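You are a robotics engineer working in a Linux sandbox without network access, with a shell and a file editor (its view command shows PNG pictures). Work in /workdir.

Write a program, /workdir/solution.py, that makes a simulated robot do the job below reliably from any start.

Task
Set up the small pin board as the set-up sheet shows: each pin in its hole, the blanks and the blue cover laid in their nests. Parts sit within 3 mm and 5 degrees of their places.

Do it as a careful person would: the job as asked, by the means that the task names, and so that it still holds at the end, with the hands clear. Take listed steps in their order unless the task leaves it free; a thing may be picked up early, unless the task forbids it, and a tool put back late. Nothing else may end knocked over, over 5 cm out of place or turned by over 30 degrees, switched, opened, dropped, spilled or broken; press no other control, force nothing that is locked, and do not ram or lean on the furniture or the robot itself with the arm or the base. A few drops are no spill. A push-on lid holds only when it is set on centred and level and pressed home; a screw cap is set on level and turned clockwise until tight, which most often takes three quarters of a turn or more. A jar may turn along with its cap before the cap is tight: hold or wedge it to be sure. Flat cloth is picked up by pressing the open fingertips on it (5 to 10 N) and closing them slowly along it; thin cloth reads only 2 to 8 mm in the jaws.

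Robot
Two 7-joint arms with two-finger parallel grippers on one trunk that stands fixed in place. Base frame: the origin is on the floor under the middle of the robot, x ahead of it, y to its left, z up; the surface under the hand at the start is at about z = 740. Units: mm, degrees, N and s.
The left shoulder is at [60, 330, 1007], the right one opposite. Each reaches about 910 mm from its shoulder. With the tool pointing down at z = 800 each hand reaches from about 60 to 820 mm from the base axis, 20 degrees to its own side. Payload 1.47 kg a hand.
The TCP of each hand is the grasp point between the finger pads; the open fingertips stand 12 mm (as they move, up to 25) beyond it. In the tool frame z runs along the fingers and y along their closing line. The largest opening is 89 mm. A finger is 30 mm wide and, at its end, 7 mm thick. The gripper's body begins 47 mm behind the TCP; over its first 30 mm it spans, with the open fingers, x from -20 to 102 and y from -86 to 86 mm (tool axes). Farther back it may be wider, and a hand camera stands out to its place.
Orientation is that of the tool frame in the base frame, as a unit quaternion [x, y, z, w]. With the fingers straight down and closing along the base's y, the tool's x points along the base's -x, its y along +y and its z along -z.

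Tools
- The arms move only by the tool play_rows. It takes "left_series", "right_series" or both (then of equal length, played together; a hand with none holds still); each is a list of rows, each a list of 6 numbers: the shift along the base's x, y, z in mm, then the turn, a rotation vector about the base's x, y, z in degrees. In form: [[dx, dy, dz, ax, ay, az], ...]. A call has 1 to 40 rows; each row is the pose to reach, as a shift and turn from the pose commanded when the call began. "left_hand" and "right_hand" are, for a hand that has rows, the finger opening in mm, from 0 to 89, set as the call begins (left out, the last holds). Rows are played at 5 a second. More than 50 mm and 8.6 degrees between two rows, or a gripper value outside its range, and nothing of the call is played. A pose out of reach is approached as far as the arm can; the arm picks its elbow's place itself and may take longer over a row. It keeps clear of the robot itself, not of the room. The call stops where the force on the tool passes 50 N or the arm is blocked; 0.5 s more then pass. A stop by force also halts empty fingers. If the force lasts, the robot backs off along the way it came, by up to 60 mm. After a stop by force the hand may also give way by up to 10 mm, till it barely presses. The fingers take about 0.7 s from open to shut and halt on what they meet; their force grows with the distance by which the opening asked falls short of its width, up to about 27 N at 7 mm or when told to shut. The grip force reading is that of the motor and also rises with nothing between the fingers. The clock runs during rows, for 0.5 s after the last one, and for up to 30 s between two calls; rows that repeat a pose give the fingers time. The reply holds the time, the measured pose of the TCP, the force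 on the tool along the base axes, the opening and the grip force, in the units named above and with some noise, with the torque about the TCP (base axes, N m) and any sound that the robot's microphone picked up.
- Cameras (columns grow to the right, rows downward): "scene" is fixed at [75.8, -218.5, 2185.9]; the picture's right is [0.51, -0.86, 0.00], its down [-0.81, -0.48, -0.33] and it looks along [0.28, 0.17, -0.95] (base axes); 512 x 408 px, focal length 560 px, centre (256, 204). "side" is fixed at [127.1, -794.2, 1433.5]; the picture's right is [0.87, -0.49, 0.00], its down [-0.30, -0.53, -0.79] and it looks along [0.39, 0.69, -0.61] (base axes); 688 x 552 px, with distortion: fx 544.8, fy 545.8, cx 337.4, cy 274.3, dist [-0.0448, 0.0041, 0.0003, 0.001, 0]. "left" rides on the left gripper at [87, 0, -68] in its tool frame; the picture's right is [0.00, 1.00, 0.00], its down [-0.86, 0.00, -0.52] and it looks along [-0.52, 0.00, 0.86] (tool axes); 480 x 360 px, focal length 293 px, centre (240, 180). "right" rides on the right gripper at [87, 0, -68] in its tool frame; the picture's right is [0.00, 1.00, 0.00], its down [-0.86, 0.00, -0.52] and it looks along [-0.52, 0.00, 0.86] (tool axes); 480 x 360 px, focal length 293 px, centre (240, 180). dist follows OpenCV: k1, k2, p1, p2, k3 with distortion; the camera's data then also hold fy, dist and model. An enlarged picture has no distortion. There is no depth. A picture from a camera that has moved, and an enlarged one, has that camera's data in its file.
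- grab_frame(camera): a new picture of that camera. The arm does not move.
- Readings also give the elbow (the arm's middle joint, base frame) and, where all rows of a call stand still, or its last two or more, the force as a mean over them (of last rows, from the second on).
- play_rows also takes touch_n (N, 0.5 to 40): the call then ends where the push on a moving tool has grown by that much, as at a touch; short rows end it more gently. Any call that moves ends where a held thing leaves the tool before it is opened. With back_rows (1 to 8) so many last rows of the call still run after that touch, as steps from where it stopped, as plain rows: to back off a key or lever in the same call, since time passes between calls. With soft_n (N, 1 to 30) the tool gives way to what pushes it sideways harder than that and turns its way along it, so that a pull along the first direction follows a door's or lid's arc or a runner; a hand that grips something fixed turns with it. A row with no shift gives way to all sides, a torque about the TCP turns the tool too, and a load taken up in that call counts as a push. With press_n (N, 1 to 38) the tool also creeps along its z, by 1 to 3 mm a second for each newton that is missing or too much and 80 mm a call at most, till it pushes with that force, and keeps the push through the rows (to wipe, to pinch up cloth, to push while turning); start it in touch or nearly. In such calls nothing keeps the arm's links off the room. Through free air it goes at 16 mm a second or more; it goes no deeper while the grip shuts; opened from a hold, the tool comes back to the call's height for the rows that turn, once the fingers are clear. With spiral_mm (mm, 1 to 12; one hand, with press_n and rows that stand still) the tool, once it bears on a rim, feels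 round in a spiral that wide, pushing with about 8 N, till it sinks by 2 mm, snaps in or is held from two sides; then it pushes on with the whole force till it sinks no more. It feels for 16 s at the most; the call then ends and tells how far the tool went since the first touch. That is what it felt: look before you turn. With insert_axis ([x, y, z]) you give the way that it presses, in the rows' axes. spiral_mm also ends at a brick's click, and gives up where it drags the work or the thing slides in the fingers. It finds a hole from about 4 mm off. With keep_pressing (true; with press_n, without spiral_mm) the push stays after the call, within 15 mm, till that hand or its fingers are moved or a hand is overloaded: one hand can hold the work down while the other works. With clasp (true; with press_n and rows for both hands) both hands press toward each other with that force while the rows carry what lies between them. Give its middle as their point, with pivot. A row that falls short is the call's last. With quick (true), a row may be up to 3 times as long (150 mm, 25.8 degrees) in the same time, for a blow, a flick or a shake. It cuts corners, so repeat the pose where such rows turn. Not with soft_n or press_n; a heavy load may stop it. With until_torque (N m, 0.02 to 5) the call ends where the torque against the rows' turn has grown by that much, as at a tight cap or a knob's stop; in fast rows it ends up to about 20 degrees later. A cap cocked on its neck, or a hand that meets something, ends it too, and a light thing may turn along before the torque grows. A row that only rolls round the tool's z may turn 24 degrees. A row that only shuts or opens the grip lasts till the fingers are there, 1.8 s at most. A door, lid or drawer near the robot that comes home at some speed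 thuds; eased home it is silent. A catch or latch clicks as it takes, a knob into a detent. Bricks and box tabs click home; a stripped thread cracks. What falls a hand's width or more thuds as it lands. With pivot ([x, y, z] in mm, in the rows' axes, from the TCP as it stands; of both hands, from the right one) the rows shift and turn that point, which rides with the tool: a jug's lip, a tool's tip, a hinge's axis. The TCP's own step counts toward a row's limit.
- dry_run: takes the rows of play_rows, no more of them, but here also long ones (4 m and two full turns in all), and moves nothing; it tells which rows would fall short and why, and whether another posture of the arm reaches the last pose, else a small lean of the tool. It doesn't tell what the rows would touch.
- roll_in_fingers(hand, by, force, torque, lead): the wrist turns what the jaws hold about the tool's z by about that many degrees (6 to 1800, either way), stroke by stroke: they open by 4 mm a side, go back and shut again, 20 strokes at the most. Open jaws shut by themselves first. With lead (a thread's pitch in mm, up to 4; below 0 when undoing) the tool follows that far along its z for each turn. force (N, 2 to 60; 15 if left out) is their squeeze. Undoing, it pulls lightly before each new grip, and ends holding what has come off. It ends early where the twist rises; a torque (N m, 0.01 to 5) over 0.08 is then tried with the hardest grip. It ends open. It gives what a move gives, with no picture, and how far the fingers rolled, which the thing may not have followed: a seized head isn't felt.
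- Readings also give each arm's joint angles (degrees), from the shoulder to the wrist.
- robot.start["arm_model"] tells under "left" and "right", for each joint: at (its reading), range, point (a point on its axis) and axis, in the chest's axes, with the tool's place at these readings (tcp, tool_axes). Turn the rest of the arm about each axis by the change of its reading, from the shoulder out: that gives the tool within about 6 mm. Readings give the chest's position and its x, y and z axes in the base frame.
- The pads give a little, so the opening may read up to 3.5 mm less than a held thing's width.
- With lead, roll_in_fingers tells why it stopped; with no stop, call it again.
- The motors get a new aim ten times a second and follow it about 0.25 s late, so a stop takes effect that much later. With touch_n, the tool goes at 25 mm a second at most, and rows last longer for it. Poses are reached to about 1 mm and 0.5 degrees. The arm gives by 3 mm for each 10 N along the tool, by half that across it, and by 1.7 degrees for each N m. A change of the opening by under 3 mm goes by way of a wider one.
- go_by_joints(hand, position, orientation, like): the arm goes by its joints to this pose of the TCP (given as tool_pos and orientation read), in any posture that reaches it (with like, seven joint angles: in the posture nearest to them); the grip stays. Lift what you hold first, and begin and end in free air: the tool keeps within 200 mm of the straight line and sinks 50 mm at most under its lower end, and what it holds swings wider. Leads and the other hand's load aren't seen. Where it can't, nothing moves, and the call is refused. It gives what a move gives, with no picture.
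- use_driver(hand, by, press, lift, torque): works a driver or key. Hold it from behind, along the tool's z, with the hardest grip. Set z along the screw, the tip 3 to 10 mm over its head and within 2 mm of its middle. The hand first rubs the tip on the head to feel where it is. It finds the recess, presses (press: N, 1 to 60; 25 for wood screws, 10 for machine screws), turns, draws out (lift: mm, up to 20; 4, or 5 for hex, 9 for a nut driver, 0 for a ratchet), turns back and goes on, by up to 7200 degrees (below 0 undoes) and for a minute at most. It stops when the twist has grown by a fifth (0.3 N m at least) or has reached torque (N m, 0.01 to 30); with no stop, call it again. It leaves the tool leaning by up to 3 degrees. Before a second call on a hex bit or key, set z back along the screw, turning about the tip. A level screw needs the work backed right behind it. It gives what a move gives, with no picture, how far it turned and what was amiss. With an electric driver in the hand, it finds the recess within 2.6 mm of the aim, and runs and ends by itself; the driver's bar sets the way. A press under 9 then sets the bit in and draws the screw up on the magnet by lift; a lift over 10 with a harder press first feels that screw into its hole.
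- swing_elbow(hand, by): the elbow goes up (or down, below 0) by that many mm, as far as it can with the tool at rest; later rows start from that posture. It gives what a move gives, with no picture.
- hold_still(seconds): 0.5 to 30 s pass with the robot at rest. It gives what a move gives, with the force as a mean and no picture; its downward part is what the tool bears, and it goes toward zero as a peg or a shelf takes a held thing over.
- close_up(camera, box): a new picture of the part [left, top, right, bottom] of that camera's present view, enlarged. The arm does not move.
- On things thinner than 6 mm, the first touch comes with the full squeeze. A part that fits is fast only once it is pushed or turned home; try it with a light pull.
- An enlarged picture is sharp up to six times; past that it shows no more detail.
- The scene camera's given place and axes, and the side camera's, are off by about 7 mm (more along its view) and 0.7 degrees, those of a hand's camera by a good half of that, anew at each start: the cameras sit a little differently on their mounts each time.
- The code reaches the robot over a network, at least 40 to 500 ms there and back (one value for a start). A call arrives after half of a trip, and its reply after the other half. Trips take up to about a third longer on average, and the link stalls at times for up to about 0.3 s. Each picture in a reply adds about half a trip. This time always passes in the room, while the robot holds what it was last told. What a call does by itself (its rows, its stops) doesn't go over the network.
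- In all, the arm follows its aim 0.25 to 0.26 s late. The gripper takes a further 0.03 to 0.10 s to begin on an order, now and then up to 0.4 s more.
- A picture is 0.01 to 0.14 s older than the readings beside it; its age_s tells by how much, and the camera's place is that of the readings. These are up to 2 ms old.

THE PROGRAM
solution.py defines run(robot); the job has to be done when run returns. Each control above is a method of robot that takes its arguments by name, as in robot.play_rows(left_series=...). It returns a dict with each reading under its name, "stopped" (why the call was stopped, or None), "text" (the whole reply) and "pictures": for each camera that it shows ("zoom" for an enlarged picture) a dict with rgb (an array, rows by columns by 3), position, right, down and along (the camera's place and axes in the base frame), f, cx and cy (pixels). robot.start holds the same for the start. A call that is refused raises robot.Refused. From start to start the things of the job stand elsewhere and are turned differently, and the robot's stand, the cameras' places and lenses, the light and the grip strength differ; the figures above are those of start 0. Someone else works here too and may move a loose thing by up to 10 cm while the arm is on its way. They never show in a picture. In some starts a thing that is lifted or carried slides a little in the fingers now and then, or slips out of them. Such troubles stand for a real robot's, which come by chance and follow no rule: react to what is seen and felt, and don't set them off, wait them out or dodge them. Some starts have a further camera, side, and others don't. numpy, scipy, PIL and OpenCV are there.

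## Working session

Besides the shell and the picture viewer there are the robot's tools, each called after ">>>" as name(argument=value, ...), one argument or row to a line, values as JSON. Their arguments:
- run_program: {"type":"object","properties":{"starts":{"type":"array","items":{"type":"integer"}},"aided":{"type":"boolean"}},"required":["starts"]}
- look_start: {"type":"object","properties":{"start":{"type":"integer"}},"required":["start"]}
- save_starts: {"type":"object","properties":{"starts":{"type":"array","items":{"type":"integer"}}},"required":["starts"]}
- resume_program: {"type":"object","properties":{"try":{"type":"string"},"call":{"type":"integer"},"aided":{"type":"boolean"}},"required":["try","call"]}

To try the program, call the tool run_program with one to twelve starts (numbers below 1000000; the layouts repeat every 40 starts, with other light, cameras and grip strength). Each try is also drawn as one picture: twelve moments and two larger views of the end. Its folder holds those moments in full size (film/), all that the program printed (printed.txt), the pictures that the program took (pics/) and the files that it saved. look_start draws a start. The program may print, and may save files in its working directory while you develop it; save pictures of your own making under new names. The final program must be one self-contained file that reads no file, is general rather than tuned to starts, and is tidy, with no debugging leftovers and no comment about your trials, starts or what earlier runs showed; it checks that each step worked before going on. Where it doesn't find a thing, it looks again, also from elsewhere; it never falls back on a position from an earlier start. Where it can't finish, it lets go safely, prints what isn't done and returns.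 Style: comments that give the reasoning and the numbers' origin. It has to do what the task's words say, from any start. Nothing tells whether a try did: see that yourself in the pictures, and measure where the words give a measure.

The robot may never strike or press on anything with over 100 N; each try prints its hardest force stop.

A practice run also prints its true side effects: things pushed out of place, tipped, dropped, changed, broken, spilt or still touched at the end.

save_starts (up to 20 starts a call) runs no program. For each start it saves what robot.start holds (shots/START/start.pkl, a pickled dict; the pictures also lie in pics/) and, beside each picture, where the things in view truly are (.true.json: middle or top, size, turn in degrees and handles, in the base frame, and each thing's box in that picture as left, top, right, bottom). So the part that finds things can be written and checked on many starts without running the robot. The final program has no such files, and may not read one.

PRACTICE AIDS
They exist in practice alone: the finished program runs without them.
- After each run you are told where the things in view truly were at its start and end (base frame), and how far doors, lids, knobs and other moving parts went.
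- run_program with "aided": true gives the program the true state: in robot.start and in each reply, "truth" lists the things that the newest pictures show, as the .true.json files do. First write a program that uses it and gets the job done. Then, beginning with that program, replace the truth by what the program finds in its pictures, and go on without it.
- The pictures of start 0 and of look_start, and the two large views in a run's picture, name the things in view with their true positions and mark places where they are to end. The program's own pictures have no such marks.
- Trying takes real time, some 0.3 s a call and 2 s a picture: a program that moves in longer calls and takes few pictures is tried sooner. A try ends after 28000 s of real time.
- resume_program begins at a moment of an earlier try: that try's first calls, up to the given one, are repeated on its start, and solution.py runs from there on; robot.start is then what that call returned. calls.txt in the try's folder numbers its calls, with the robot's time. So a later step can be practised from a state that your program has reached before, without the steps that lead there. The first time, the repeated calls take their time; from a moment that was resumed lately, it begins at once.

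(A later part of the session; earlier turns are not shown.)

View /workdir/tmp/a.png

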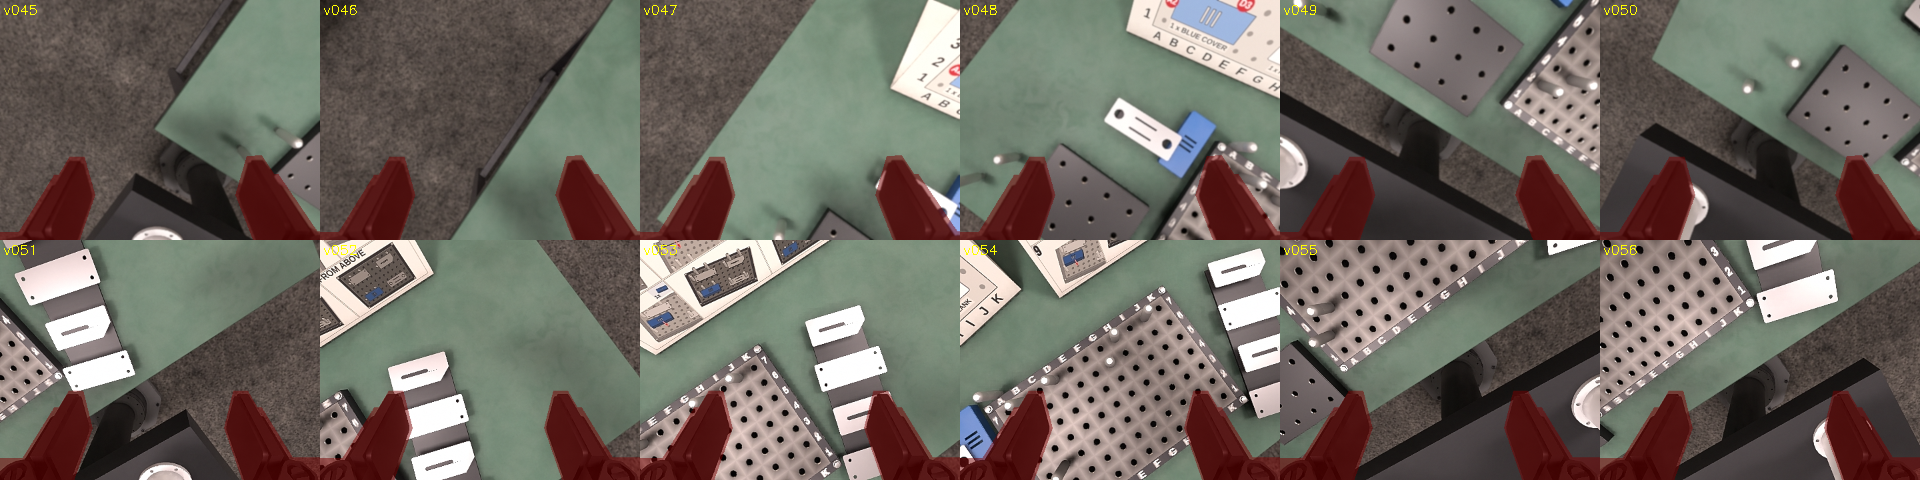

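```bash
cd /workdir && ls src tmp && cat build.sh && cat src/10_base.py src/20_view.py
```

```text
src:
10_base.py
20_view.py
30_board.py
40_shapes.py
50_find.py
60_arm.py
70_plan.py
80_job.py

tmp:
a.png
b.png
cal.py
dev.py
exp2.py
exp3.py
exp4.py
exp_survey.py
lib0.py
mont.py
off.py
pk2png.py
scene0.pkl
scene17.pkl
scene23.pkl
scene24.pkl
scene26.pkl
scene36.pkl
scene4.pkl
scene9.pkl
scenes0.png
scenes12.png
scenes24.png
scenes36.png
sheet.py
t1.py
t2.py
t3.py
t4.py
t5.py
#!/bin/bash
cd /workdir; cat src/*.py "$@" > solution.py; python3 -m py_compile solution.py
"""Set up the small pin board as its set-up sheet shows.

The board's grid of holes serves as the ruler: it calibrates both hand cameras.
Every part is then found by matching its known outline to the edges in several
pictures, is looked at again just before it is gripped, is measured in the
fingers before it is set down, and is checked where it lies.

Units are mm, degrees and N, in the robot's base frame unless said otherwise.
"""
from dataclasses import dataclass
from functools import cached_property, lru_cache, partial
from itertools import islice, product

import cv2
import numpy as np
from scipy.ndimage import maximum_filter
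from scipy.optimize import least_squares
from scipy.spatial.transform import Rotation

# ---------------------------------------------------------------------------
# The job
# ---------------------------------------------------------------------------

# Heights and sizes of the bench and its parts, measured on them.
TABLE_Z, BOARD_Z = 740.0, 760.0                  # the pin block and the blanks' ribs are as high as the board
PITCH, COLUMNS, ROWS = 32.0, "ABCDEFGHIJK", 7
PIN_LENGTH, PIN_RADIUS = 63.0, 8.0
SPIGOT_LENGTH, SPIGOT_RADIUS = 14.0, 5.0         # the narrow end, which goes in the hole
SEAT_Z = BOARD_Z - SPIGOT_LENGTH                 # the tip of a pin that is home
SAFE_Z = 828.0                                   # 19 mm over the seated pins, the tallest things
PAD_HALF_WIDTH = 15.3

UP = np.array([0.0, 0.0, 1.0])


class Failed(Exception):
    """A step did not work out; the message says why."""


# ---------------------------------------------------------------------------
# Geometry
# ---------------------------------------------------------------------------

def unit(v):
    return v / np.maximum(np.linalg.norm(v, axis=-1, keepdims=True), 1e-9)


def wrap(angle, period=360.0):
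    return (angle + period / 2) % period - period / 2


def bearing(v):
    return float(np.degrees(np.arctan2(v[1], v[0])))


def heading(angle):
    return np.array([np.cos(np.radians(angle)), np.sin(np.radians(angle)), 0.0])


def turn(rotvec):
    return Rotation.from_rotvec(rotvec, degrees=True).as_matrix()


def turn_of(matrix):
    return Rotation.from_matrix(matrix).as_rotvec(degrees=True)


def swing(a, b):
    """Rotation vector of the shortest turn from direction a to direction b."""
    normal = np.cross(a, b)
    return unit(normal) * np.degrees(np.arctan2(np.linalg.norm(normal), a @ b))


@dataclass(frozen=True, eq=False)
class Pose:
    """A frame: its origin p and its axes, the columns of R."""
    p: np.ndarray
    R: np.ndarray

    @staticmethod
    def flat(x, y, z, yaw=0.0):
        return Pose(np.array([x, y, z], float), turn(UP * yaw))

    def __matmul__(self, other):
        return Pose(self.out(other.p), self.R @ other.R)

    def inverse(self):
        return Pose(-self.p @ self.R, self.R.T)

    def out(self, points):
        return np.asarray(points, float) @ self.R.T + self.p

    def into(self, points):
        return (np.asarray(points, float) - self.p) @ self.R

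    def shifted(self, by):
        return Pose(self.p + by, self.R)

    @property
    def axis(self):
        return self.R[:, 2]

    @property
    def yaw(self):
        return bearing(self.R[:, 0])

    @property
    def tilt(self):
        return float(np.degrees(np.arccos(np.clip(self.axis[2], -1, 1))))


def pointing_down(yaw, lean=0.0):
    """Tool axes with the camera on the side 'yaw' and the fingers leaning to that side."""
    return turn(UP * yaw) @ np.diag([1.0, -1.0, -1.0]) @ turn([0.0, lean, 0.0])


def hole_on_board(name):
    """A hole such as 'B7' in the board's frame: x from A to K, y from 1 to 7, 0 in the middle."""
    return PITCH * np.array([COLUMNS.index(name[0]) - len(COLUMNS) // 2,
                             int(name[1]) - 1 - ROWS // 2, 0.0])


HOLES = {f"{c}{r}": hole_on_board(f"{c}{r}") for c in COLUMNS for r in range(1, ROWS + 1)}


def tip_reach(opening):
    """How far the fingertips stand beyond the TCP; they move on an arc (measured by touch)."""
    return float(np.interp(opening, [0, 16, 30, 40, 48, 56, 70, 80, 89],
                           [24.8, 25.3, 24.9, 24.1, 23.1, 21.8, 18.6, 15.5, 12.0]))


@lru_cache
def finger_boxes(opening):
    """Both fingers as boxes (low corner, high corner) in the tool frame, from their outline."""
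    y, z = opening / 2, tip_reach(opening)
    one = np.array([[(-PAD_HALF_WIDTH, y, z - 40), (PAD_HALF_WIDTH, y + 7, z)],
                    [(-9, y, z - 43), (9, y + 14, z - 7)],                # the pad's backing
                    [(-14, y + 3, z - 70), (14, y + 24, z - 40)],         # knuckle
                    [(-14, y + 24, z - 75), (14, y + 38, z - 50)],        # links, which flare out
                    [(-10, y + 38, z - 90), (10, y + 52, z - 58)]])
    return np.concatenate([one, np.sort(one * [1, -1, 1], axis=1)])


def corners(box):
    return np.array(list(product(*np.transpose(box))))


# ---------------------------------------------------------------------------
# Pictures
# ---------------------------------------------------------------------------

MATERIALS = ("steel", "blue", "colourless")
FAINT_EDGE = 4.0        # grey levels per pixel; about the grain of the cameras


class View:
    """A hand camera's picture, placed by the tool's pose and the arm's camera mount."""

    def __init__(self, picture, arm):
        self.rgb, self.f = picture["rgb"], picture["f"]
        # The camera data count from a pixel's corner, arrays from its middle.
        self.centre = np.array([picture["cx"], picture["cy"]]) - 0.5
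        self.arm, self.tool, self.opening = arm, arm.pose, arm.opening

    @property
    def camera(self):
        return self.tool @ self.arm.mount

    def project(self, points):
        q = self.camera.into(points)
        return self.f * q[..., :2] / np.maximum(q[..., 2:], 1.0) + self.centre

    def on_level(self, pixels, z):
        camera = self.camera
        rays = np.c_[(pixels - self.centre) / self.f, np.ones(len(pixels))] @ camera.R.T
        return camera.p + rays * (z - camera.p[2]) / np.minimum(rays[:, 2:], -1e-3)

    def pixels_per_mm(self, point):
        return self.f / max(self.camera.into(point)[2], 1.0)

    @cached_property
    def colours(self):
        return contrast_colours(self.rgb)

    @cached_property
    def materials(self):
        # Glare is white whatever the tint, so all colours are cut off at the same level.
        return material_map(np.minimum(self.rgb / self.arm.cast, 255 / self.arm.cast.max()))

    def shows(self, points):
        return sample(self.clear, self.project(points)) > 0.99

    @cached_property
    def clear(self):
        """1 where the picture shows the room, 0 where the fingers hide it."""
        mask = np.ones(self.rgb.shape[:2], np.float32)
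        for low, high in finger_boxes(self.opening):
            box = corners([low - 0.5, high + 0.5])
            hull = cv2.convexHull(self.project(self.tool.out(box)).round().astype(np.int32))
            cv2.fillConvexPoly(mask, hull, 0.0)
        return mask


def sample(image, pixels):
    """Interpolated image values at an array of pixel positions; 0 outside the picture."""
    flat = np.clip(pixels, -9, 9999).astype(np.float32).reshape(-1, 2)
    # remap takes two-dimensional maps with sides under 32768.
    padded = np.pad(flat, ((0, 256 - len(flat) % 256), (0, 0))).reshape(-1, 256, 2)
    values = cv2.remap(image, padded, None, cv2.INTER_LINEAR)
    return values.reshape(-1, *image.shape[2:])[:len(flat)].reshape(pixels.shape[:-1] + image.shape[2:])


def contrast_colours(rgb):
    """Brightness and two colour differences. Grey steel can be as bright as the green mat,
    so colour has to count toward an edge."""
    mix = np.float32([[0.33, 0.34, 0.33], [-1.2, 1.2, 0.0], [0.0, -0.7, 0.7]])
    return cv2.GaussianBlur(cv2.transform(rgb.astype(np.float32), mix), None, 0.7)


def ramp(value, zero, one):
    return np.clip((value - zero) / (one - zero), 0, 1)


def material_map(rgb):
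    """For each pixel, from 0 to 1, how well it passes for each of MATERIALS.

    Only colour ratios and loose limits on brightness are used, as the exposure varies.
    """
    r, g, b = cv2.split(cv2.GaussianBlur(rgb.astype(np.float32), None, 0.8) + 8)
    green, blue, light = np.log(g * g / (r * b)) / 2, np.log(b / r), (r + g + b) / 3
    neutral = ramp(green, 0.15, 0.08) * ramp(blue, 0.35, 0.2)    # the mat's green is 0.17
    glare = ramp(light, 190, 225)
    return cv2.merge([neutral * ramp(light, 35, 65), np.maximum(ramp(blue, 0.2, 0.4), glare / 2), neutral])
```

```bash
cd /workdir && cat src/30_board.py src/40_shapes.py
```

```text
# ---------------------------------------------------------------------------
# The board, and the hand cameras' calibration on it
# ---------------------------------------------------------------------------

BORE_Z = BOARD_Z - 1.8      # a hole turns black below its chamfer


def hole_spots(view):
    """Pixel positions of the black spots that have the size of a hole (10 mm) at board height."""
    fine = 3
    grey = cv2.cvtColor(view.rgb, cv2.COLOR_RGB2GRAY)
    # Sheen changes the plate from dark to white, so black is judged against the surroundings.
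    around = cv2.resize(cv2.medianBlur(grey, 35), None, fx=fine, fy=fine)
    grey = cv2.resize(grey, None, fx=fine, fy=fine, interpolation=cv2.INTER_CUBIC)
    _, _, stats, middles = cv2.connectedComponentsWithStats((grey < 0.4 * around).astype(np.uint8))
    pixels = (middles + 0.5) / fine - 0.5
    camera = view.camera
    height = camera.p[2] - BORE_Z
    seen = camera.into(view.on_level(pixels, BORE_Z))
    area = stats[:, cv2.CC_STAT_AREA] * (seen[:, 2] / view.f / fine) ** 2 * seen[:, 2] / height
    steep = np.linalg.norm(seen, axis=1) < 1.45 * height     # within 46 degrees of straight down
    return pixels[(area > 35) & (area < 130) & steep & (sample(view.clear, pixels) > 0.99)]


def find_board(view):
    """The board's pose from one picture of all of it, or None. Row 1 faces the robot."""
    spots = view.on_level(hole_spots(view), BORE_Z)[:, :2]
    if len(spots) < len(HOLES) / 2:
        return None

    def phases(lattice):
        yaw, pitch = lattice
        return np.exp(2j * np.pi * spots @ turn(UP * yaw)[:2, :2] / pitch).sum(axis=0)

    # Before its calibration the camera may misjudge the scale by a few per cent.
    yaw, pitch = max(product(np.arange(-135, -45, 0.5), PITCH * np.arange(0.93, 1.07, 0.005)),
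                     key=lambda lattice: np.abs(phases(lattice)).sum())
    axes, offset = turn(UP * yaw)[:2, :2], np.angle(phases((yaw, pitch))) / (2 * np.pi)
    steps = spots @ axes / pitch - offset
    nodes = np.unique(steps.round()[np.abs(steps - steps.round()).max(axis=1) < 0.12], axis=0)
    inside = (np.abs(nodes[:, None] - nodes) <= [len(COLUMNS) // 2, ROWS // 2]).all(axis=2).sum(axis=1)
    # The window of 11 by 7 holes must fit clearly better than one shifted by a row or column.
    if len(nodes) < len(HOLES) / 2 or np.sort(inside)[-1] < np.sort(inside)[-2] + 3:
        return None
    return Pose.flat(*axes @ (nodes[inside.argmax()] + offset) * pitch, BOARD_Z, yaw)


def calibrate(views, board):
    """Fit the board's pose and the camera mounts to the holes seen; returns the board.

    The mounts are given to some 4 mm only, while a pin needs about 1 mm. Pictures with the hand
    turned different ways tell a mount's error from the board's place.
    """
    arms = list(dict.fromkeys(view.arm for view in views))
    bores = np.array(list(HOLES.values())) + UP * (BORE_Z - BOARD_Z)
    spots = [hole_spots(view) for view in views]

    def apply(x):
        for arm, error in zip(arms, x[3:].reshape(-1, 6)):
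            arm.mount = arm.given_mount @ Pose(error[:3], turn(error[3:]))
        return Pose.flat(x[0], x[1], BOARD_Z, x[2])

    def misfit(x, pairs):
        places = apply(x).out(bores)
        return np.concatenate([(view.project(places[index]) - pixels).ravel()
                               for view, index, pixels in pairs] + [0.05 * x[3:]])

    x = np.r_[board.p[:2], board.yaw, np.zeros(6 * len(arms))]
    for gate in (13.0, 5.0, 2.0):       # mm between a spot and its hole; half a pitch is 16
        places, pairs = apply(x).out(bores), []
        for view, pixels in zip(views, spots):
            gaps = np.linalg.norm(view.on_level(pixels, BORE_Z)[:, None] - places, axis=2)
            near = gaps.min(axis=1) < gate
            pairs.append((view, gaps.argmin(axis=1)[near], pixels[near]))
        fit = least_squares(misfit, x, args=(pairs,), loss="soft_l1", f_scale=0.4)
        x = fit.x
    if len(fit.fun) < 4 * len(HOLES) or np.median(np.abs(fit.fun)) > 0.6:
        raise Failed("the holes seen do not fit the board")
    return apply(x)


def colour_cast(views, board):
    """A camera's tint, as factors on red, green and blue: the board's plate is a plain grey."""
    plate = board.out(np.array(list(HOLES.values())) * 0.8 + [PITCH / 2, PITCH / 2, 0])
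    seen = np.concatenate([sample(view.rgb, view.project(plate[view.shows(plate)])) for view in views]) + 1.0
    return np.median(seen / seen.mean(axis=1, keepdims=True), axis=0)


# ---------------------------------------------------------------------------
# Shapes of the things, from measuring them
# ---------------------------------------------------------------------------

def trace(line, step):
    """Evenly spread points on a chain of straight pieces, and its direction at each."""
    line = np.asarray(line, float)
    run = np.r_[0, np.cumsum(np.linalg.norm(np.diff(line, axis=0), axis=1))]
    at = np.linspace(0, run[-1], max(int(run[-1] / step), 8) + 1)
    ends = np.column_stack([np.interp(at, run, column) for column in line.T])
    return (ends[1:] + ends[:-1]) / 2, unit(np.diff(ends, axis=0))


def joined(traces):
    return tuple(np.concatenate(each) for each in zip(*traces))


def rounded(length, width, radius, x=0.0, y=0.0):
    """A closed rectangle with round corners; slots and circles are its limiting cases."""
    ring = [[x, y, 0] + np.sign(heading(quarter + 45)) * [length / 2 - radius, width / 2 - radius, 0]
            + radius * heading(quarter + angle)
            for quarter in range(0, 360, 90) for angle in range(0, 91, 10)]
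    return np.array(ring + ring[:1])


def circle(diameter, x=0.0, y=0.0):
    return rounded(diameter, diameter, diameter / 2, x, y)


def lattice(length, width, step):
    xs, ys = (np.linspace(-side / 2, side / 2, int(side / step) + 2) for side in (length, width))
    return np.array(list(product(xs, ys, [0.0])))


def outside(excess):
    """Distance to a box or cylinder, below 0 inside, from how far points exceed each half size."""
    return np.linalg.norm(np.maximum(excess, 0), axis=-1) + np.minimum(excess.max(axis=-1), 0)


class Plate:
    """A flat thing. Its frame is in the middle of its top face, with x along its length."""

    long_axis = heading(0)

    def __init__(self, name, size, material="colourless", cutouts=(), rim=None):
        self.name, self.material = name, MATERIALS.index(material)
        self.length, self.width, self.height = size
        self.symmetry = 180 if rim is None else 360
        rim = rounded(self.length, self.width, 3) if rim is None else rim
        self.outline = joined(trace(line, 2.5) for line in (rim, *cutouts))
        self.skin = lattice(self.length - 12, self.width - 12, 12)
        self.hull = np.concatenate([trace(rim, 6)[0] - UP * z for z in (0, self.height)])

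    def edges(self, eye):
        return self.outline

    def distance(self, points):
        half = np.array([self.length, self.width, self.height]) / 2
        return outside(np.abs(points + UP * half[2]) - half)


class Pin:
    """A nest pin. Its frame is in its middle, with z from the spigot to the domed head."""

    name, material, width, long_axis = "pin", MATERIALS.index("steel"), 2 * PIN_RADIUS, UP
    top, shoulder, tip = PIN_LENGTH / 2, SPIGOT_LENGTH - PIN_LENGTH / 2, -PIN_LENGTH / 2
    # Profiles as (radius, z) from the bottom up.
    spigot = [(0, tip), (4.3, tip), (SPIGOT_RADIUS, tip + 0.7), (SPIGOT_RADIUS, shoulder)]
    body = [(0, shoulder), (PIN_RADIUS, shoulder), (PIN_RADIUS, top - 5), (7.0, top - 2.4), (4.7, top), (0, top)]
    face = trace(circle(9.4) + UP * top, 1.8)
    skin = np.outer(np.linspace(shoulder + 4, top - 4, 9), UP)
    hull = np.array([radius * heading(angle) + UP * z for radius, z in spigot + body + [(PIN_RADIUS, 0), (PIN_RADIUS, 14)]
                     for angle in range(0, 360, 30)])

    def edges(self, eye):
        """The outline as seen from eye: where the turned surface faces away from it."""
        def outline(profile):
            """The faces of the profile turn away at some angle round the axis; arcs link these."""
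            line = []
            for (r0, z0), (r1, z1) in zip(profile, profile[1:]):
                cosine = (r0 + (r1 - r0) / max(z1 - z0, 1e-6) * (eye[2] - z0)) / (np.hypot(*eye[:2]) + 1e-6)
                angle = np.arccos(np.clip(cosine, -1, 1))
                line += [(r0, a, z0) for a in np.linspace(line[-1][1] if line else angle, angle, 7) if r0]
                line += [(r1, angle, z1)] if r1 else []
            r, a, z = np.transpose(line)
            toward = np.arctan2(eye[1], eye[0])
            return joined(trace(np.c_[r * np.cos(toward + side * a), r * np.sin(toward + side * a), z], 1.8)
                          for side in (1, -1))

        lines = [outline(self.spigot), outline(self.body)]
        if eye[2] > self.top + 0.4 * np.hypot(*eye[:2]):
            lines.append(self.face)
        points, directions = joined(lines)
        # Pieces in the plane through eye and axis only link arcs; the body may hide the spigot.
        across = unit(np.cross(UP, eye))
        shown = (np.abs(points @ across) > 1.0) | (np.abs(directions @ across) > 0.9)
        if eye[2] > self.shoulder + 1:
            rays = eye - points
            passing = points + rays * (self.shoulder - points[:, 2:]) / np.maximum(rays[:, 2:], 1.0)
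            shown &= (points[:, 2] > self.shoulder - 0.01) | (np.hypot(*passing.T[:2]) > PIN_RADIUS)
        return points[shown], directions[shown]

    def distance(self, points):
        r, z = np.hypot(points[..., 0], points[..., 1]), points[..., 2]
        return np.minimum(*(outside(np.stack([r - radius, z - self.top, bottom - z], axis=-1))
                            for radius, bottom in ((PIN_RADIUS, self.shoulder), (SPIGOT_RADIUS, self.tip))))


PIN = Pin()
STRIP = Plate("strip blank", (120, 48, 2), "steel", [circle(5.8, x, y) for x in (-50, 50) for y in (-14, 14)])
NOTCHED = Plate("notched blank", (104, 48, 2), "steel", [rounded(48, 6, 3, -9)],
                rim=np.r_[rounded(104, 48, 3)[:30], [[32, -24, 0], [52, -4, 0], [52, 21, 0]]])
PIERCED = Plate("pierced blank", (128, 48, 2), "steel",
                [circle(17.6, x) for x in (-48, 48)] + [rounded(44, 4, 2, 0, y) for y in (-10, 10)])
COVER = Plate("blue cover", (110, 48, 18), "blue", [rounded(4, 24, 0.5, x) for x in (-9, 0, 9)])

# What stays where it is, and must not be hit.
BOARD = Plate("pin board", (384, 256, 20))
BLOCK = Plate("pin block", (186, 140, 20), cutouts=[circle(11, x, y) for x in (-69, -23, 23, 69) for y in (-46, 0, 46)])
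RIB = Plate("rib under a blank", (100, 22, 20))
SHEET = Plate("sheet", (430, 310, 500))      # taken as solid behind, where its stand is
SHEET_SLOPE = 62.0


@dataclass(eq=False)
class Thing:
    shape: object
    pose: Pose
    merit: float = 1.0      # how well it was seen

    @property
    def hull(self):
        return self.pose.out(self.shape.hull)

    def distance(self, points):
        return self.shape.distance(self.pose.into(points))


def clearance(points, things):
    """The least distance from the points to the table and the things."""
    return min([points[:, 2].min() - TABLE_Z] + [thing.distance(points).min() for thing in things])
```

```bash
cd /workdir && cat src/50_find.py
```

```text
# ---------------------------------------------------------------------------
# Finding things: a coarse search in plan view, then a fit of the outline
# ---------------------------------------------------------------------------

# How far a fit may stray from its first guess: mm along x, y, z, then degrees about them.
FREE = (10, 10, 10, 20, 20, 20)
LEVEL = (10, 10, 0, 0, 0, 20)
# Likeness: chance edges seldom give over 0.4, a thing in plain view gives 0.55 to 0.95.
DOUBTFUL, SURE = 0.4, 0.55


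def seen_edges(view, shape, pose):
    """The outline points that a view shows, with the directions along and across the edge."""
    eye = view.camera.p
    points, along = shape.edges(pose.into(eye))
    points, along = pose.out(points), along @ pose.R.T
    rays = unit(points - eye)
    across = np.cross(along, rays)
    share = np.linalg.norm(across, axis=1)       # a foreshortened piece counts for less
    keep = view.shows(points)
    if shape is PIN and pose.tilt < 8 and abs(pose.p[2] + PIN.tip - SEAT_Z) < 3:
        keep &= points[:, 2] > pose.p[2] + PIN.shoulder - 1      # the spigot is in a hole
    return points[keep], unit(np.cross(rays, across))[keep], unit(across)[keep], share[keep]


def fit(views, shape, pose, play=FREE, axes=np.eye(3), spans=(4, 3, 2, 1.5, 1)):
    """Move a shape's pose until its outline lies on the edges in the views.

    play is counted along and about the given axes. spans are the distances to look for an edge
    in each round.
    """
    freedom = np.kron(np.eye(2), axes) * np.r_[play[:3], np.radians(play[3:])]
    used = np.zeros(6)
    for span in spans:
        rows, gaps, weights = [], [], []
        for view in views:
            points, along, across, share = seen_edges(view, shape, pose)
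            if len(points) < 8:
                continue
            pixel = 1 / view.pixels_per_mm(pose.p)
            steps = np.linspace(-1, 1, 25) * max(span, 1.8 * pixel)
            comb = (points[:, None, None] + steps[:, None, None] * across[:, None, None]
                    + np.array([-0.5, 0.5])[:, None] * along[:, None, None])
            profile = sample(view.colours, view.project(comb)).mean(axis=2)
            slope = np.linalg.norm(np.gradient(profile, steps / pixel, axis=1), axis=2)
            slope *= view.shows(comb[:, :, 0])
            # Take the crest that is strongest, with a preference for near ones.
            before, here, after = slope[:, :-2], slope[:, 1:-1], slope[:, 2:]
            merit = (np.sqrt(here) * (here >= before) * (here >= after) * (before * after > 0)
                     * np.exp(-(steps[1:-1] / steps[-1]) ** 2))
            best = np.arange(len(points)), merit.argmax(axis=1)
            nudge = (after - before)[best] / np.maximum(2 * (2 * here - before - after)[best], 1e-6)
            gaps.append(steps[1:-1][best[1]] + np.clip(nudge, -1, 1) * (steps[1] - steps[0]))
            strength = merit[best] ** 4 / (merit[best] ** 4 + FAINT_EDGE ** 2)
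            weights.append(share * strength / (0.3 + pixel) ** 2)
            rows.append(np.c_[across, np.cross(points - pose.p, across)] @ freedom)
        if not rows:
            break
        rows, gaps, weights = (np.concatenate(each) for each in (rows, gaps, weights))
        step = np.zeros(6)
        for outlier in span * np.array([1.0, 0.5, 0.3, 0.25]):
            trusted = rows.T * weights / (1 + ((gaps - rows @ step) / outlier) ** 2) ** 2
            step = np.linalg.solve(trusted @ rows + np.eye(6), trusted @ gaps - used)
        used += step
        change = freedom @ step
        pose = Pose(pose.p + change[:3], turn(np.degrees(change[3:])) @ pose.R)
    return pose


def likeness(views, shape, pose):
    """From 0 to 1: how much of the outline lies on edges, round a surface of the right colour."""
    total = weight = 0.0
    for view in views:
        points, along, across, share = seen_edges(view, shape, pose)
        skin = pose.out(shape.skin)
        skin = skin[view.shows(skin)]
        if len(points) < 8 or len(skin) < 3:
            continue
        pixel = max(1 / view.pixels_per_mm(pose.p), 0.4)

        def contrast(direction, at):
            one, other = (sample(view.colours, view.project(at + s * pixel * direction)) for s in (1, -1))
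            return np.sum((one - other) ** 2, axis=1) / 4

        on, beside = contrast(across, points), contrast(along, points)
        # Shading runs along a pin too: the edge must also stand out from one of its sides.
        beside += np.minimum(*(contrast(across, points + s * pixel * across) for s in (2.5, -2.5)))
        sharp = on / (on + 2 * beside + FAINT_EDGE ** 2)
        # Any stripe has the two long sides, so the ends have to show as well.
        lengthwise = (along @ pose.R @ shape.long_axis) ** 2
        edge = np.sqrt(np.prod([np.average(sharp, weights=share * part + 1e-3)
                                for part in (lengthwise, 1 - lengthwise)]))
        colour = sample(view.materials, view.project(skin))[:, shape.material].mean()
        total += share.sum() * edge * colour
        weight += share.sum()
    return total / weight if weight else 0.0


class PlanView:
    """The views laid over each other on one level. Only what is at that height lines up."""

    CELL = 1.5      # mm; about a pixel of the pictures taken from high up
    low, high = np.array([130.0, -760.0]), np.array([930.0, 700.0])     # the table, as far as the arms reach

    def __init__(self, views, z):
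        self.z, size = z, tuple(((self.high - self.low) / self.CELL).astype(int))
        to_base = np.array([[self.CELL, 0, self.low[0]], [0, self.CELL, self.low[1]], [0, 0, z]])
        layers, count = np.zeros((*size[::-1], 2 + len(MATERIALS)), np.float32), np.zeros(size[::-1], np.float32)
        xs, ys = (self.low[i] + self.CELL * np.arange(size[i]) for i in (0, 1))
        for view in views:
            camera = view.camera
            lens = np.array([[view.f, 0, view.centre[0]], [0, view.f, view.centre[1]], [0, 0, 1]])
            mapping = lens @ camera.R.T @ (to_base - np.outer(camera.p, UP))

            def lay(image):
                return cv2.warpPerspective(image, mapping, size, flags=cv2.INTER_LINEAR | cv2.WARP_INVERSE_MAP)

            steep = np.hypot(xs - camera.p[0], ys[:, None] - camera.p[1]) < 1.2 * (camera.p[2] - z)
            shown = (cv2.erode(lay(view.clear), np.ones((5, 5))) > 0.99) & steep
            if not shown.any():
                continue
            sharpness = self.CELL * view.f / (camera.p[2] - z)
            colours = lay(cv2.GaussianBlur(view.colours, None, 0.4 * sharpness))
            dx, dy = (cv2.Sobel(colours, -1, *order, scale=1 / 8)[shown] for order in ((1, 0), (0, 1)))
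            xx, yy, xy = (dx * dx).sum(axis=1), (dy * dy).sum(axis=1), (dx * dy).sum(axis=1)
            # With its angle doubled, an edge reads the same whichever side is the brighter.
            edges = np.c_[xx - yy, 2 * xy] / (xx + yy + FAINT_EDGE ** 2)[:, None]
            layers[shown] += np.c_[edges, lay(view.materials)[shown]]
            count += shown
        self.layers = cv2.split(layers / np.maximum(count[..., None], 1.3))       # one view alone proves little

    def spread(self, layer, points, values):
        """For each cell, the mean of a layer times values over the points laid round that cell."""
        cells = (points[:, :2] / self.CELL).round().astype(int)
        half = np.abs(cells).max(axis=0)
        kernel = np.zeros(2 * half[::-1] + 1, np.float32)
        np.add.at(kernel, tuple((cells + half).T[::-1]), values / len(points))
        return cv2.filter2D(self.layers[layer], -1, kernel, borderType=cv2.BORDER_CONSTANT)

    def match(self, outline, skin, material, yaws, bare=None):
        """The places where a flat pattern fits, best first, as (score, pose).

        skin are points that show the material, bare points that must not.
        """
        best, best_yaw = np.zeros_like(self.layers[0]), np.zeros_like(self.layers[0])
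        for yaw in yaws:
            axes = turn(UP * yaw).T
            points, (x, y, _) = outline[0] @ axes, (outline[1] @ axes).T
            score = self.spread(0, points, y * y - x * x) + self.spread(1, points, -2 * x * y)
            score *= self.spread(2 + material, skin @ axes, 1.0) ** 2
            if bare is not None:
                score *= 1 - self.spread(2 + material, bare @ axes, 1.0)
            best_yaw[score > best] = yaw
            best = np.maximum(best, score)
        peaks = np.argwhere((best == maximum_filter(best, 9)) & (best > 0.1))
        for cell in sorted(map(tuple, peaks), key=lambda cell: -best[cell]):
            yield float(best[cell]), Pose.flat(*self.low + self.CELL * np.array(cell[::-1]), self.z, best_yaw[cell])


def pin_pose(middle, axis):
    """A pin's roll does not show; its frame is taken with y level, the way the fingers close on it."""
    tilt = np.degrees(np.arccos(np.clip(axis[2], -1, 1)))
    return Pose(middle, turn(UP * bearing(axis)) @ turn([0, tilt, 0]) if tilt > 8 else np.eye(3))


def rest(shape, pose):
    """The nearby pose in which the shape rests squarely on a level surface, or None.

    The heights of these surfaces are known better than a camera can tell them.
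    """
    surfaces = np.array([TABLE_Z, BOARD_Z])
    if shape is not PIN:
        heights, square, slant = surfaces + shape.height, Pose.flat(*pose.p, pose.yaw), 6
    elif pose.tilt < 45:
        heights, square, slant = np.r_[surfaces, SEAT_Z] - PIN.tip, pin_pose(pose.p, UP), 8
    else:
        heights, square = surfaces + PIN_RADIUS, pin_pose(pose.p, heading(bearing(pose.axis)))
        slant = 6 if pose.p[2] < BOARD_Z else 2.5       # higher up, it may rest on its spigot
    step = min(heights - pose.p[2], key=abs)
    if abs(step) < 2.8 and abs(square.tilt - pose.tilt) < slant:
        return square.shifted(UP * step)
    return None


def locate(views, shape, *guesses):
    """Fit a shape in views from several places, starting from each guess; returns the best fit."""
    def fitted(guess):
        pose = fit(views, shape, guess)
        resting = rest(shape, pose)
        if resting:
            pose = fit(views, shape, resting, LEVEL, spans=(2, 1))
        elif shape is PIN:
            pose = pin_pose(pose.p, pose.axis)
        return Thing(shape, pose, likeness(views, shape, pose))

    views = [view for view in views if view.shows(guesses[0].out(shape.skin)).any()]
    return max(map(fitted, guesses), key=lambda thing: thing.merit)


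def relocate(views, thing):
    """A tilted thing is blurred in plan view, so its first fit may be a false one: hop out of it."""
    for _ in range(4):
        p, R = thing.pose.p, thing.pose.R
        ways = np.r_[R.T, -R.T]
        hop = locate(views, thing.shape, *[Pose(p + 9 * way, R) for way in ways],
                     *[Pose(p, turn(14 * way) @ R) for way in ways[[0, 1, 3, 4]]])
        if hop.merit < thing.merit + 0.02:
            break
        thing = hop
    return thing


def patterns(shape):
    """The ways a shape can lie, likeliest first, as (height, outline, skin, yaws, poses in the pattern)."""
    def tilted(*rotvecs):
        return [Pose(np.zeros(3), turn(sign * np.array(rotvec))) for rotvec in rotvecs for sign in (1, -1)]

    if shape is PIN:
        # Standing, a pin shows a ring where its dome begins; lying, its profile.
        ring = PIN_LENGTH - 5
        head = trace(circle(PIN.width), 1.5), lattice(8, 8, 3), [0], [Pose.flat(0, 0, PIN.top - ring)]
        profile = np.array([(z, r, 0) for r, z in PIN.spigot + PIN.body[1:]])
        side = joined(trace(profile * [1, s, 1], 1.5) for s in (1, -1)), lattice(40, 8, 3), range(0, 360, 10)
        return [(TABLE_Z + ring, *head), (SEAT_Z + ring, *head),
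                (TABLE_Z + PIN_RADIUS, *side, tilted((0, 90, 0))),
                (BOARD_Z + PIN_RADIUS, *side, tilted((0, 90, 0), (0, 55, 0))),
                (BOARD_Z + ring, *head), (BOARD_Z - 2, *side, tilted((0, 65, 0), (0, 115, 0)))]
    flat = shape.outline, shape.skin, range(0, shape.symmetry, 4)
    surfaces = (TABLE_Z, BOARD_Z) if shape.height > 10 else (BOARD_Z, TABLE_Z)
    return ([(z + shape.height, *flat, [Pose.flat(0, 0, 0)]) for z in surfaces]
            + [(z + shape.height + 11, *flat, tilted((20, 0, 0), (0, 12, 0))) for z in surfaces])


def plausible(thing, others):
    """A thing is not inside another, and a pin does not float."""
    core = thing.pose.out(thing.shape.skin[1:])
    if thing.shape is PIN:
        supports = [other for other in others if other.shape is not SHEET]
        return clearance(core, others) > 5 and clearance(thing.hull, supports) < 3
    return clearance(core, others) > 0.8


def search(views, shape, count, known):
    """Find up to count things of a shape, besides the known things."""
    found, sightings = [], []

    def accept(least_merit):
        for thing in sorted(sightings, key=lambda thing: -thing.merit):
            if thing.merit > least_merit and len(found) < count and plausible(thing, known + found):
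                found.append(thing)

    for z, outline, skin, yaws, poses in patterns(shape):
        if len(found) == count:
            break
        places = ((score, place) for score, place in PlanView(views, z).match(outline, skin, shape.material, yaws)
                  if clearance(place.p[None], known + found) > (6.5 if shape is PIN else 1))
        for score, place in islice(places, count - len(found) + 6):
            thing = locate(views, shape, *[place @ pose for pose in poses])
            if len(poses) > 2 and DOUBTFUL < thing.merit:
                thing = relocate(views, thing)
            thing.merit = np.sqrt(thing.merit * score)
            sightings.append(thing)
        accept(SURE)
    accept(DOUBTFUL)
    return found


def find_sheets(views, board):
    """The set-up sheet and the step card, from the straight edges on which they stand behind the board."""
    half = SHEET.length / 2
    foot, strip = trace([(-half, 0, 0), (half, 0, 0)], 3), lattice(SHEET.length, 14, 6)
    face = Pose(np.zeros(3), turn([SHEET_SLOPE, 0, 0])) @ Pose.flat(0, SHEET.width / 2, 0)
    feet = []
    for score, pose in PlanView(views, TABLE_Z).match(foot, strip + [0, 10, 0], SHEET.material,
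                                                      np.arange(-125, -54, 1.0), bare=strip - [0, 12, 0]):
        if score > 0.2 and pose.p[0] > board.p[0] and all(np.linalg.norm(pose.p - other.p) > 1.8 * half for other in feet):
            feet.append(pose)
    return [Thing(SHEET, pose @ face) for pose in feet]
```

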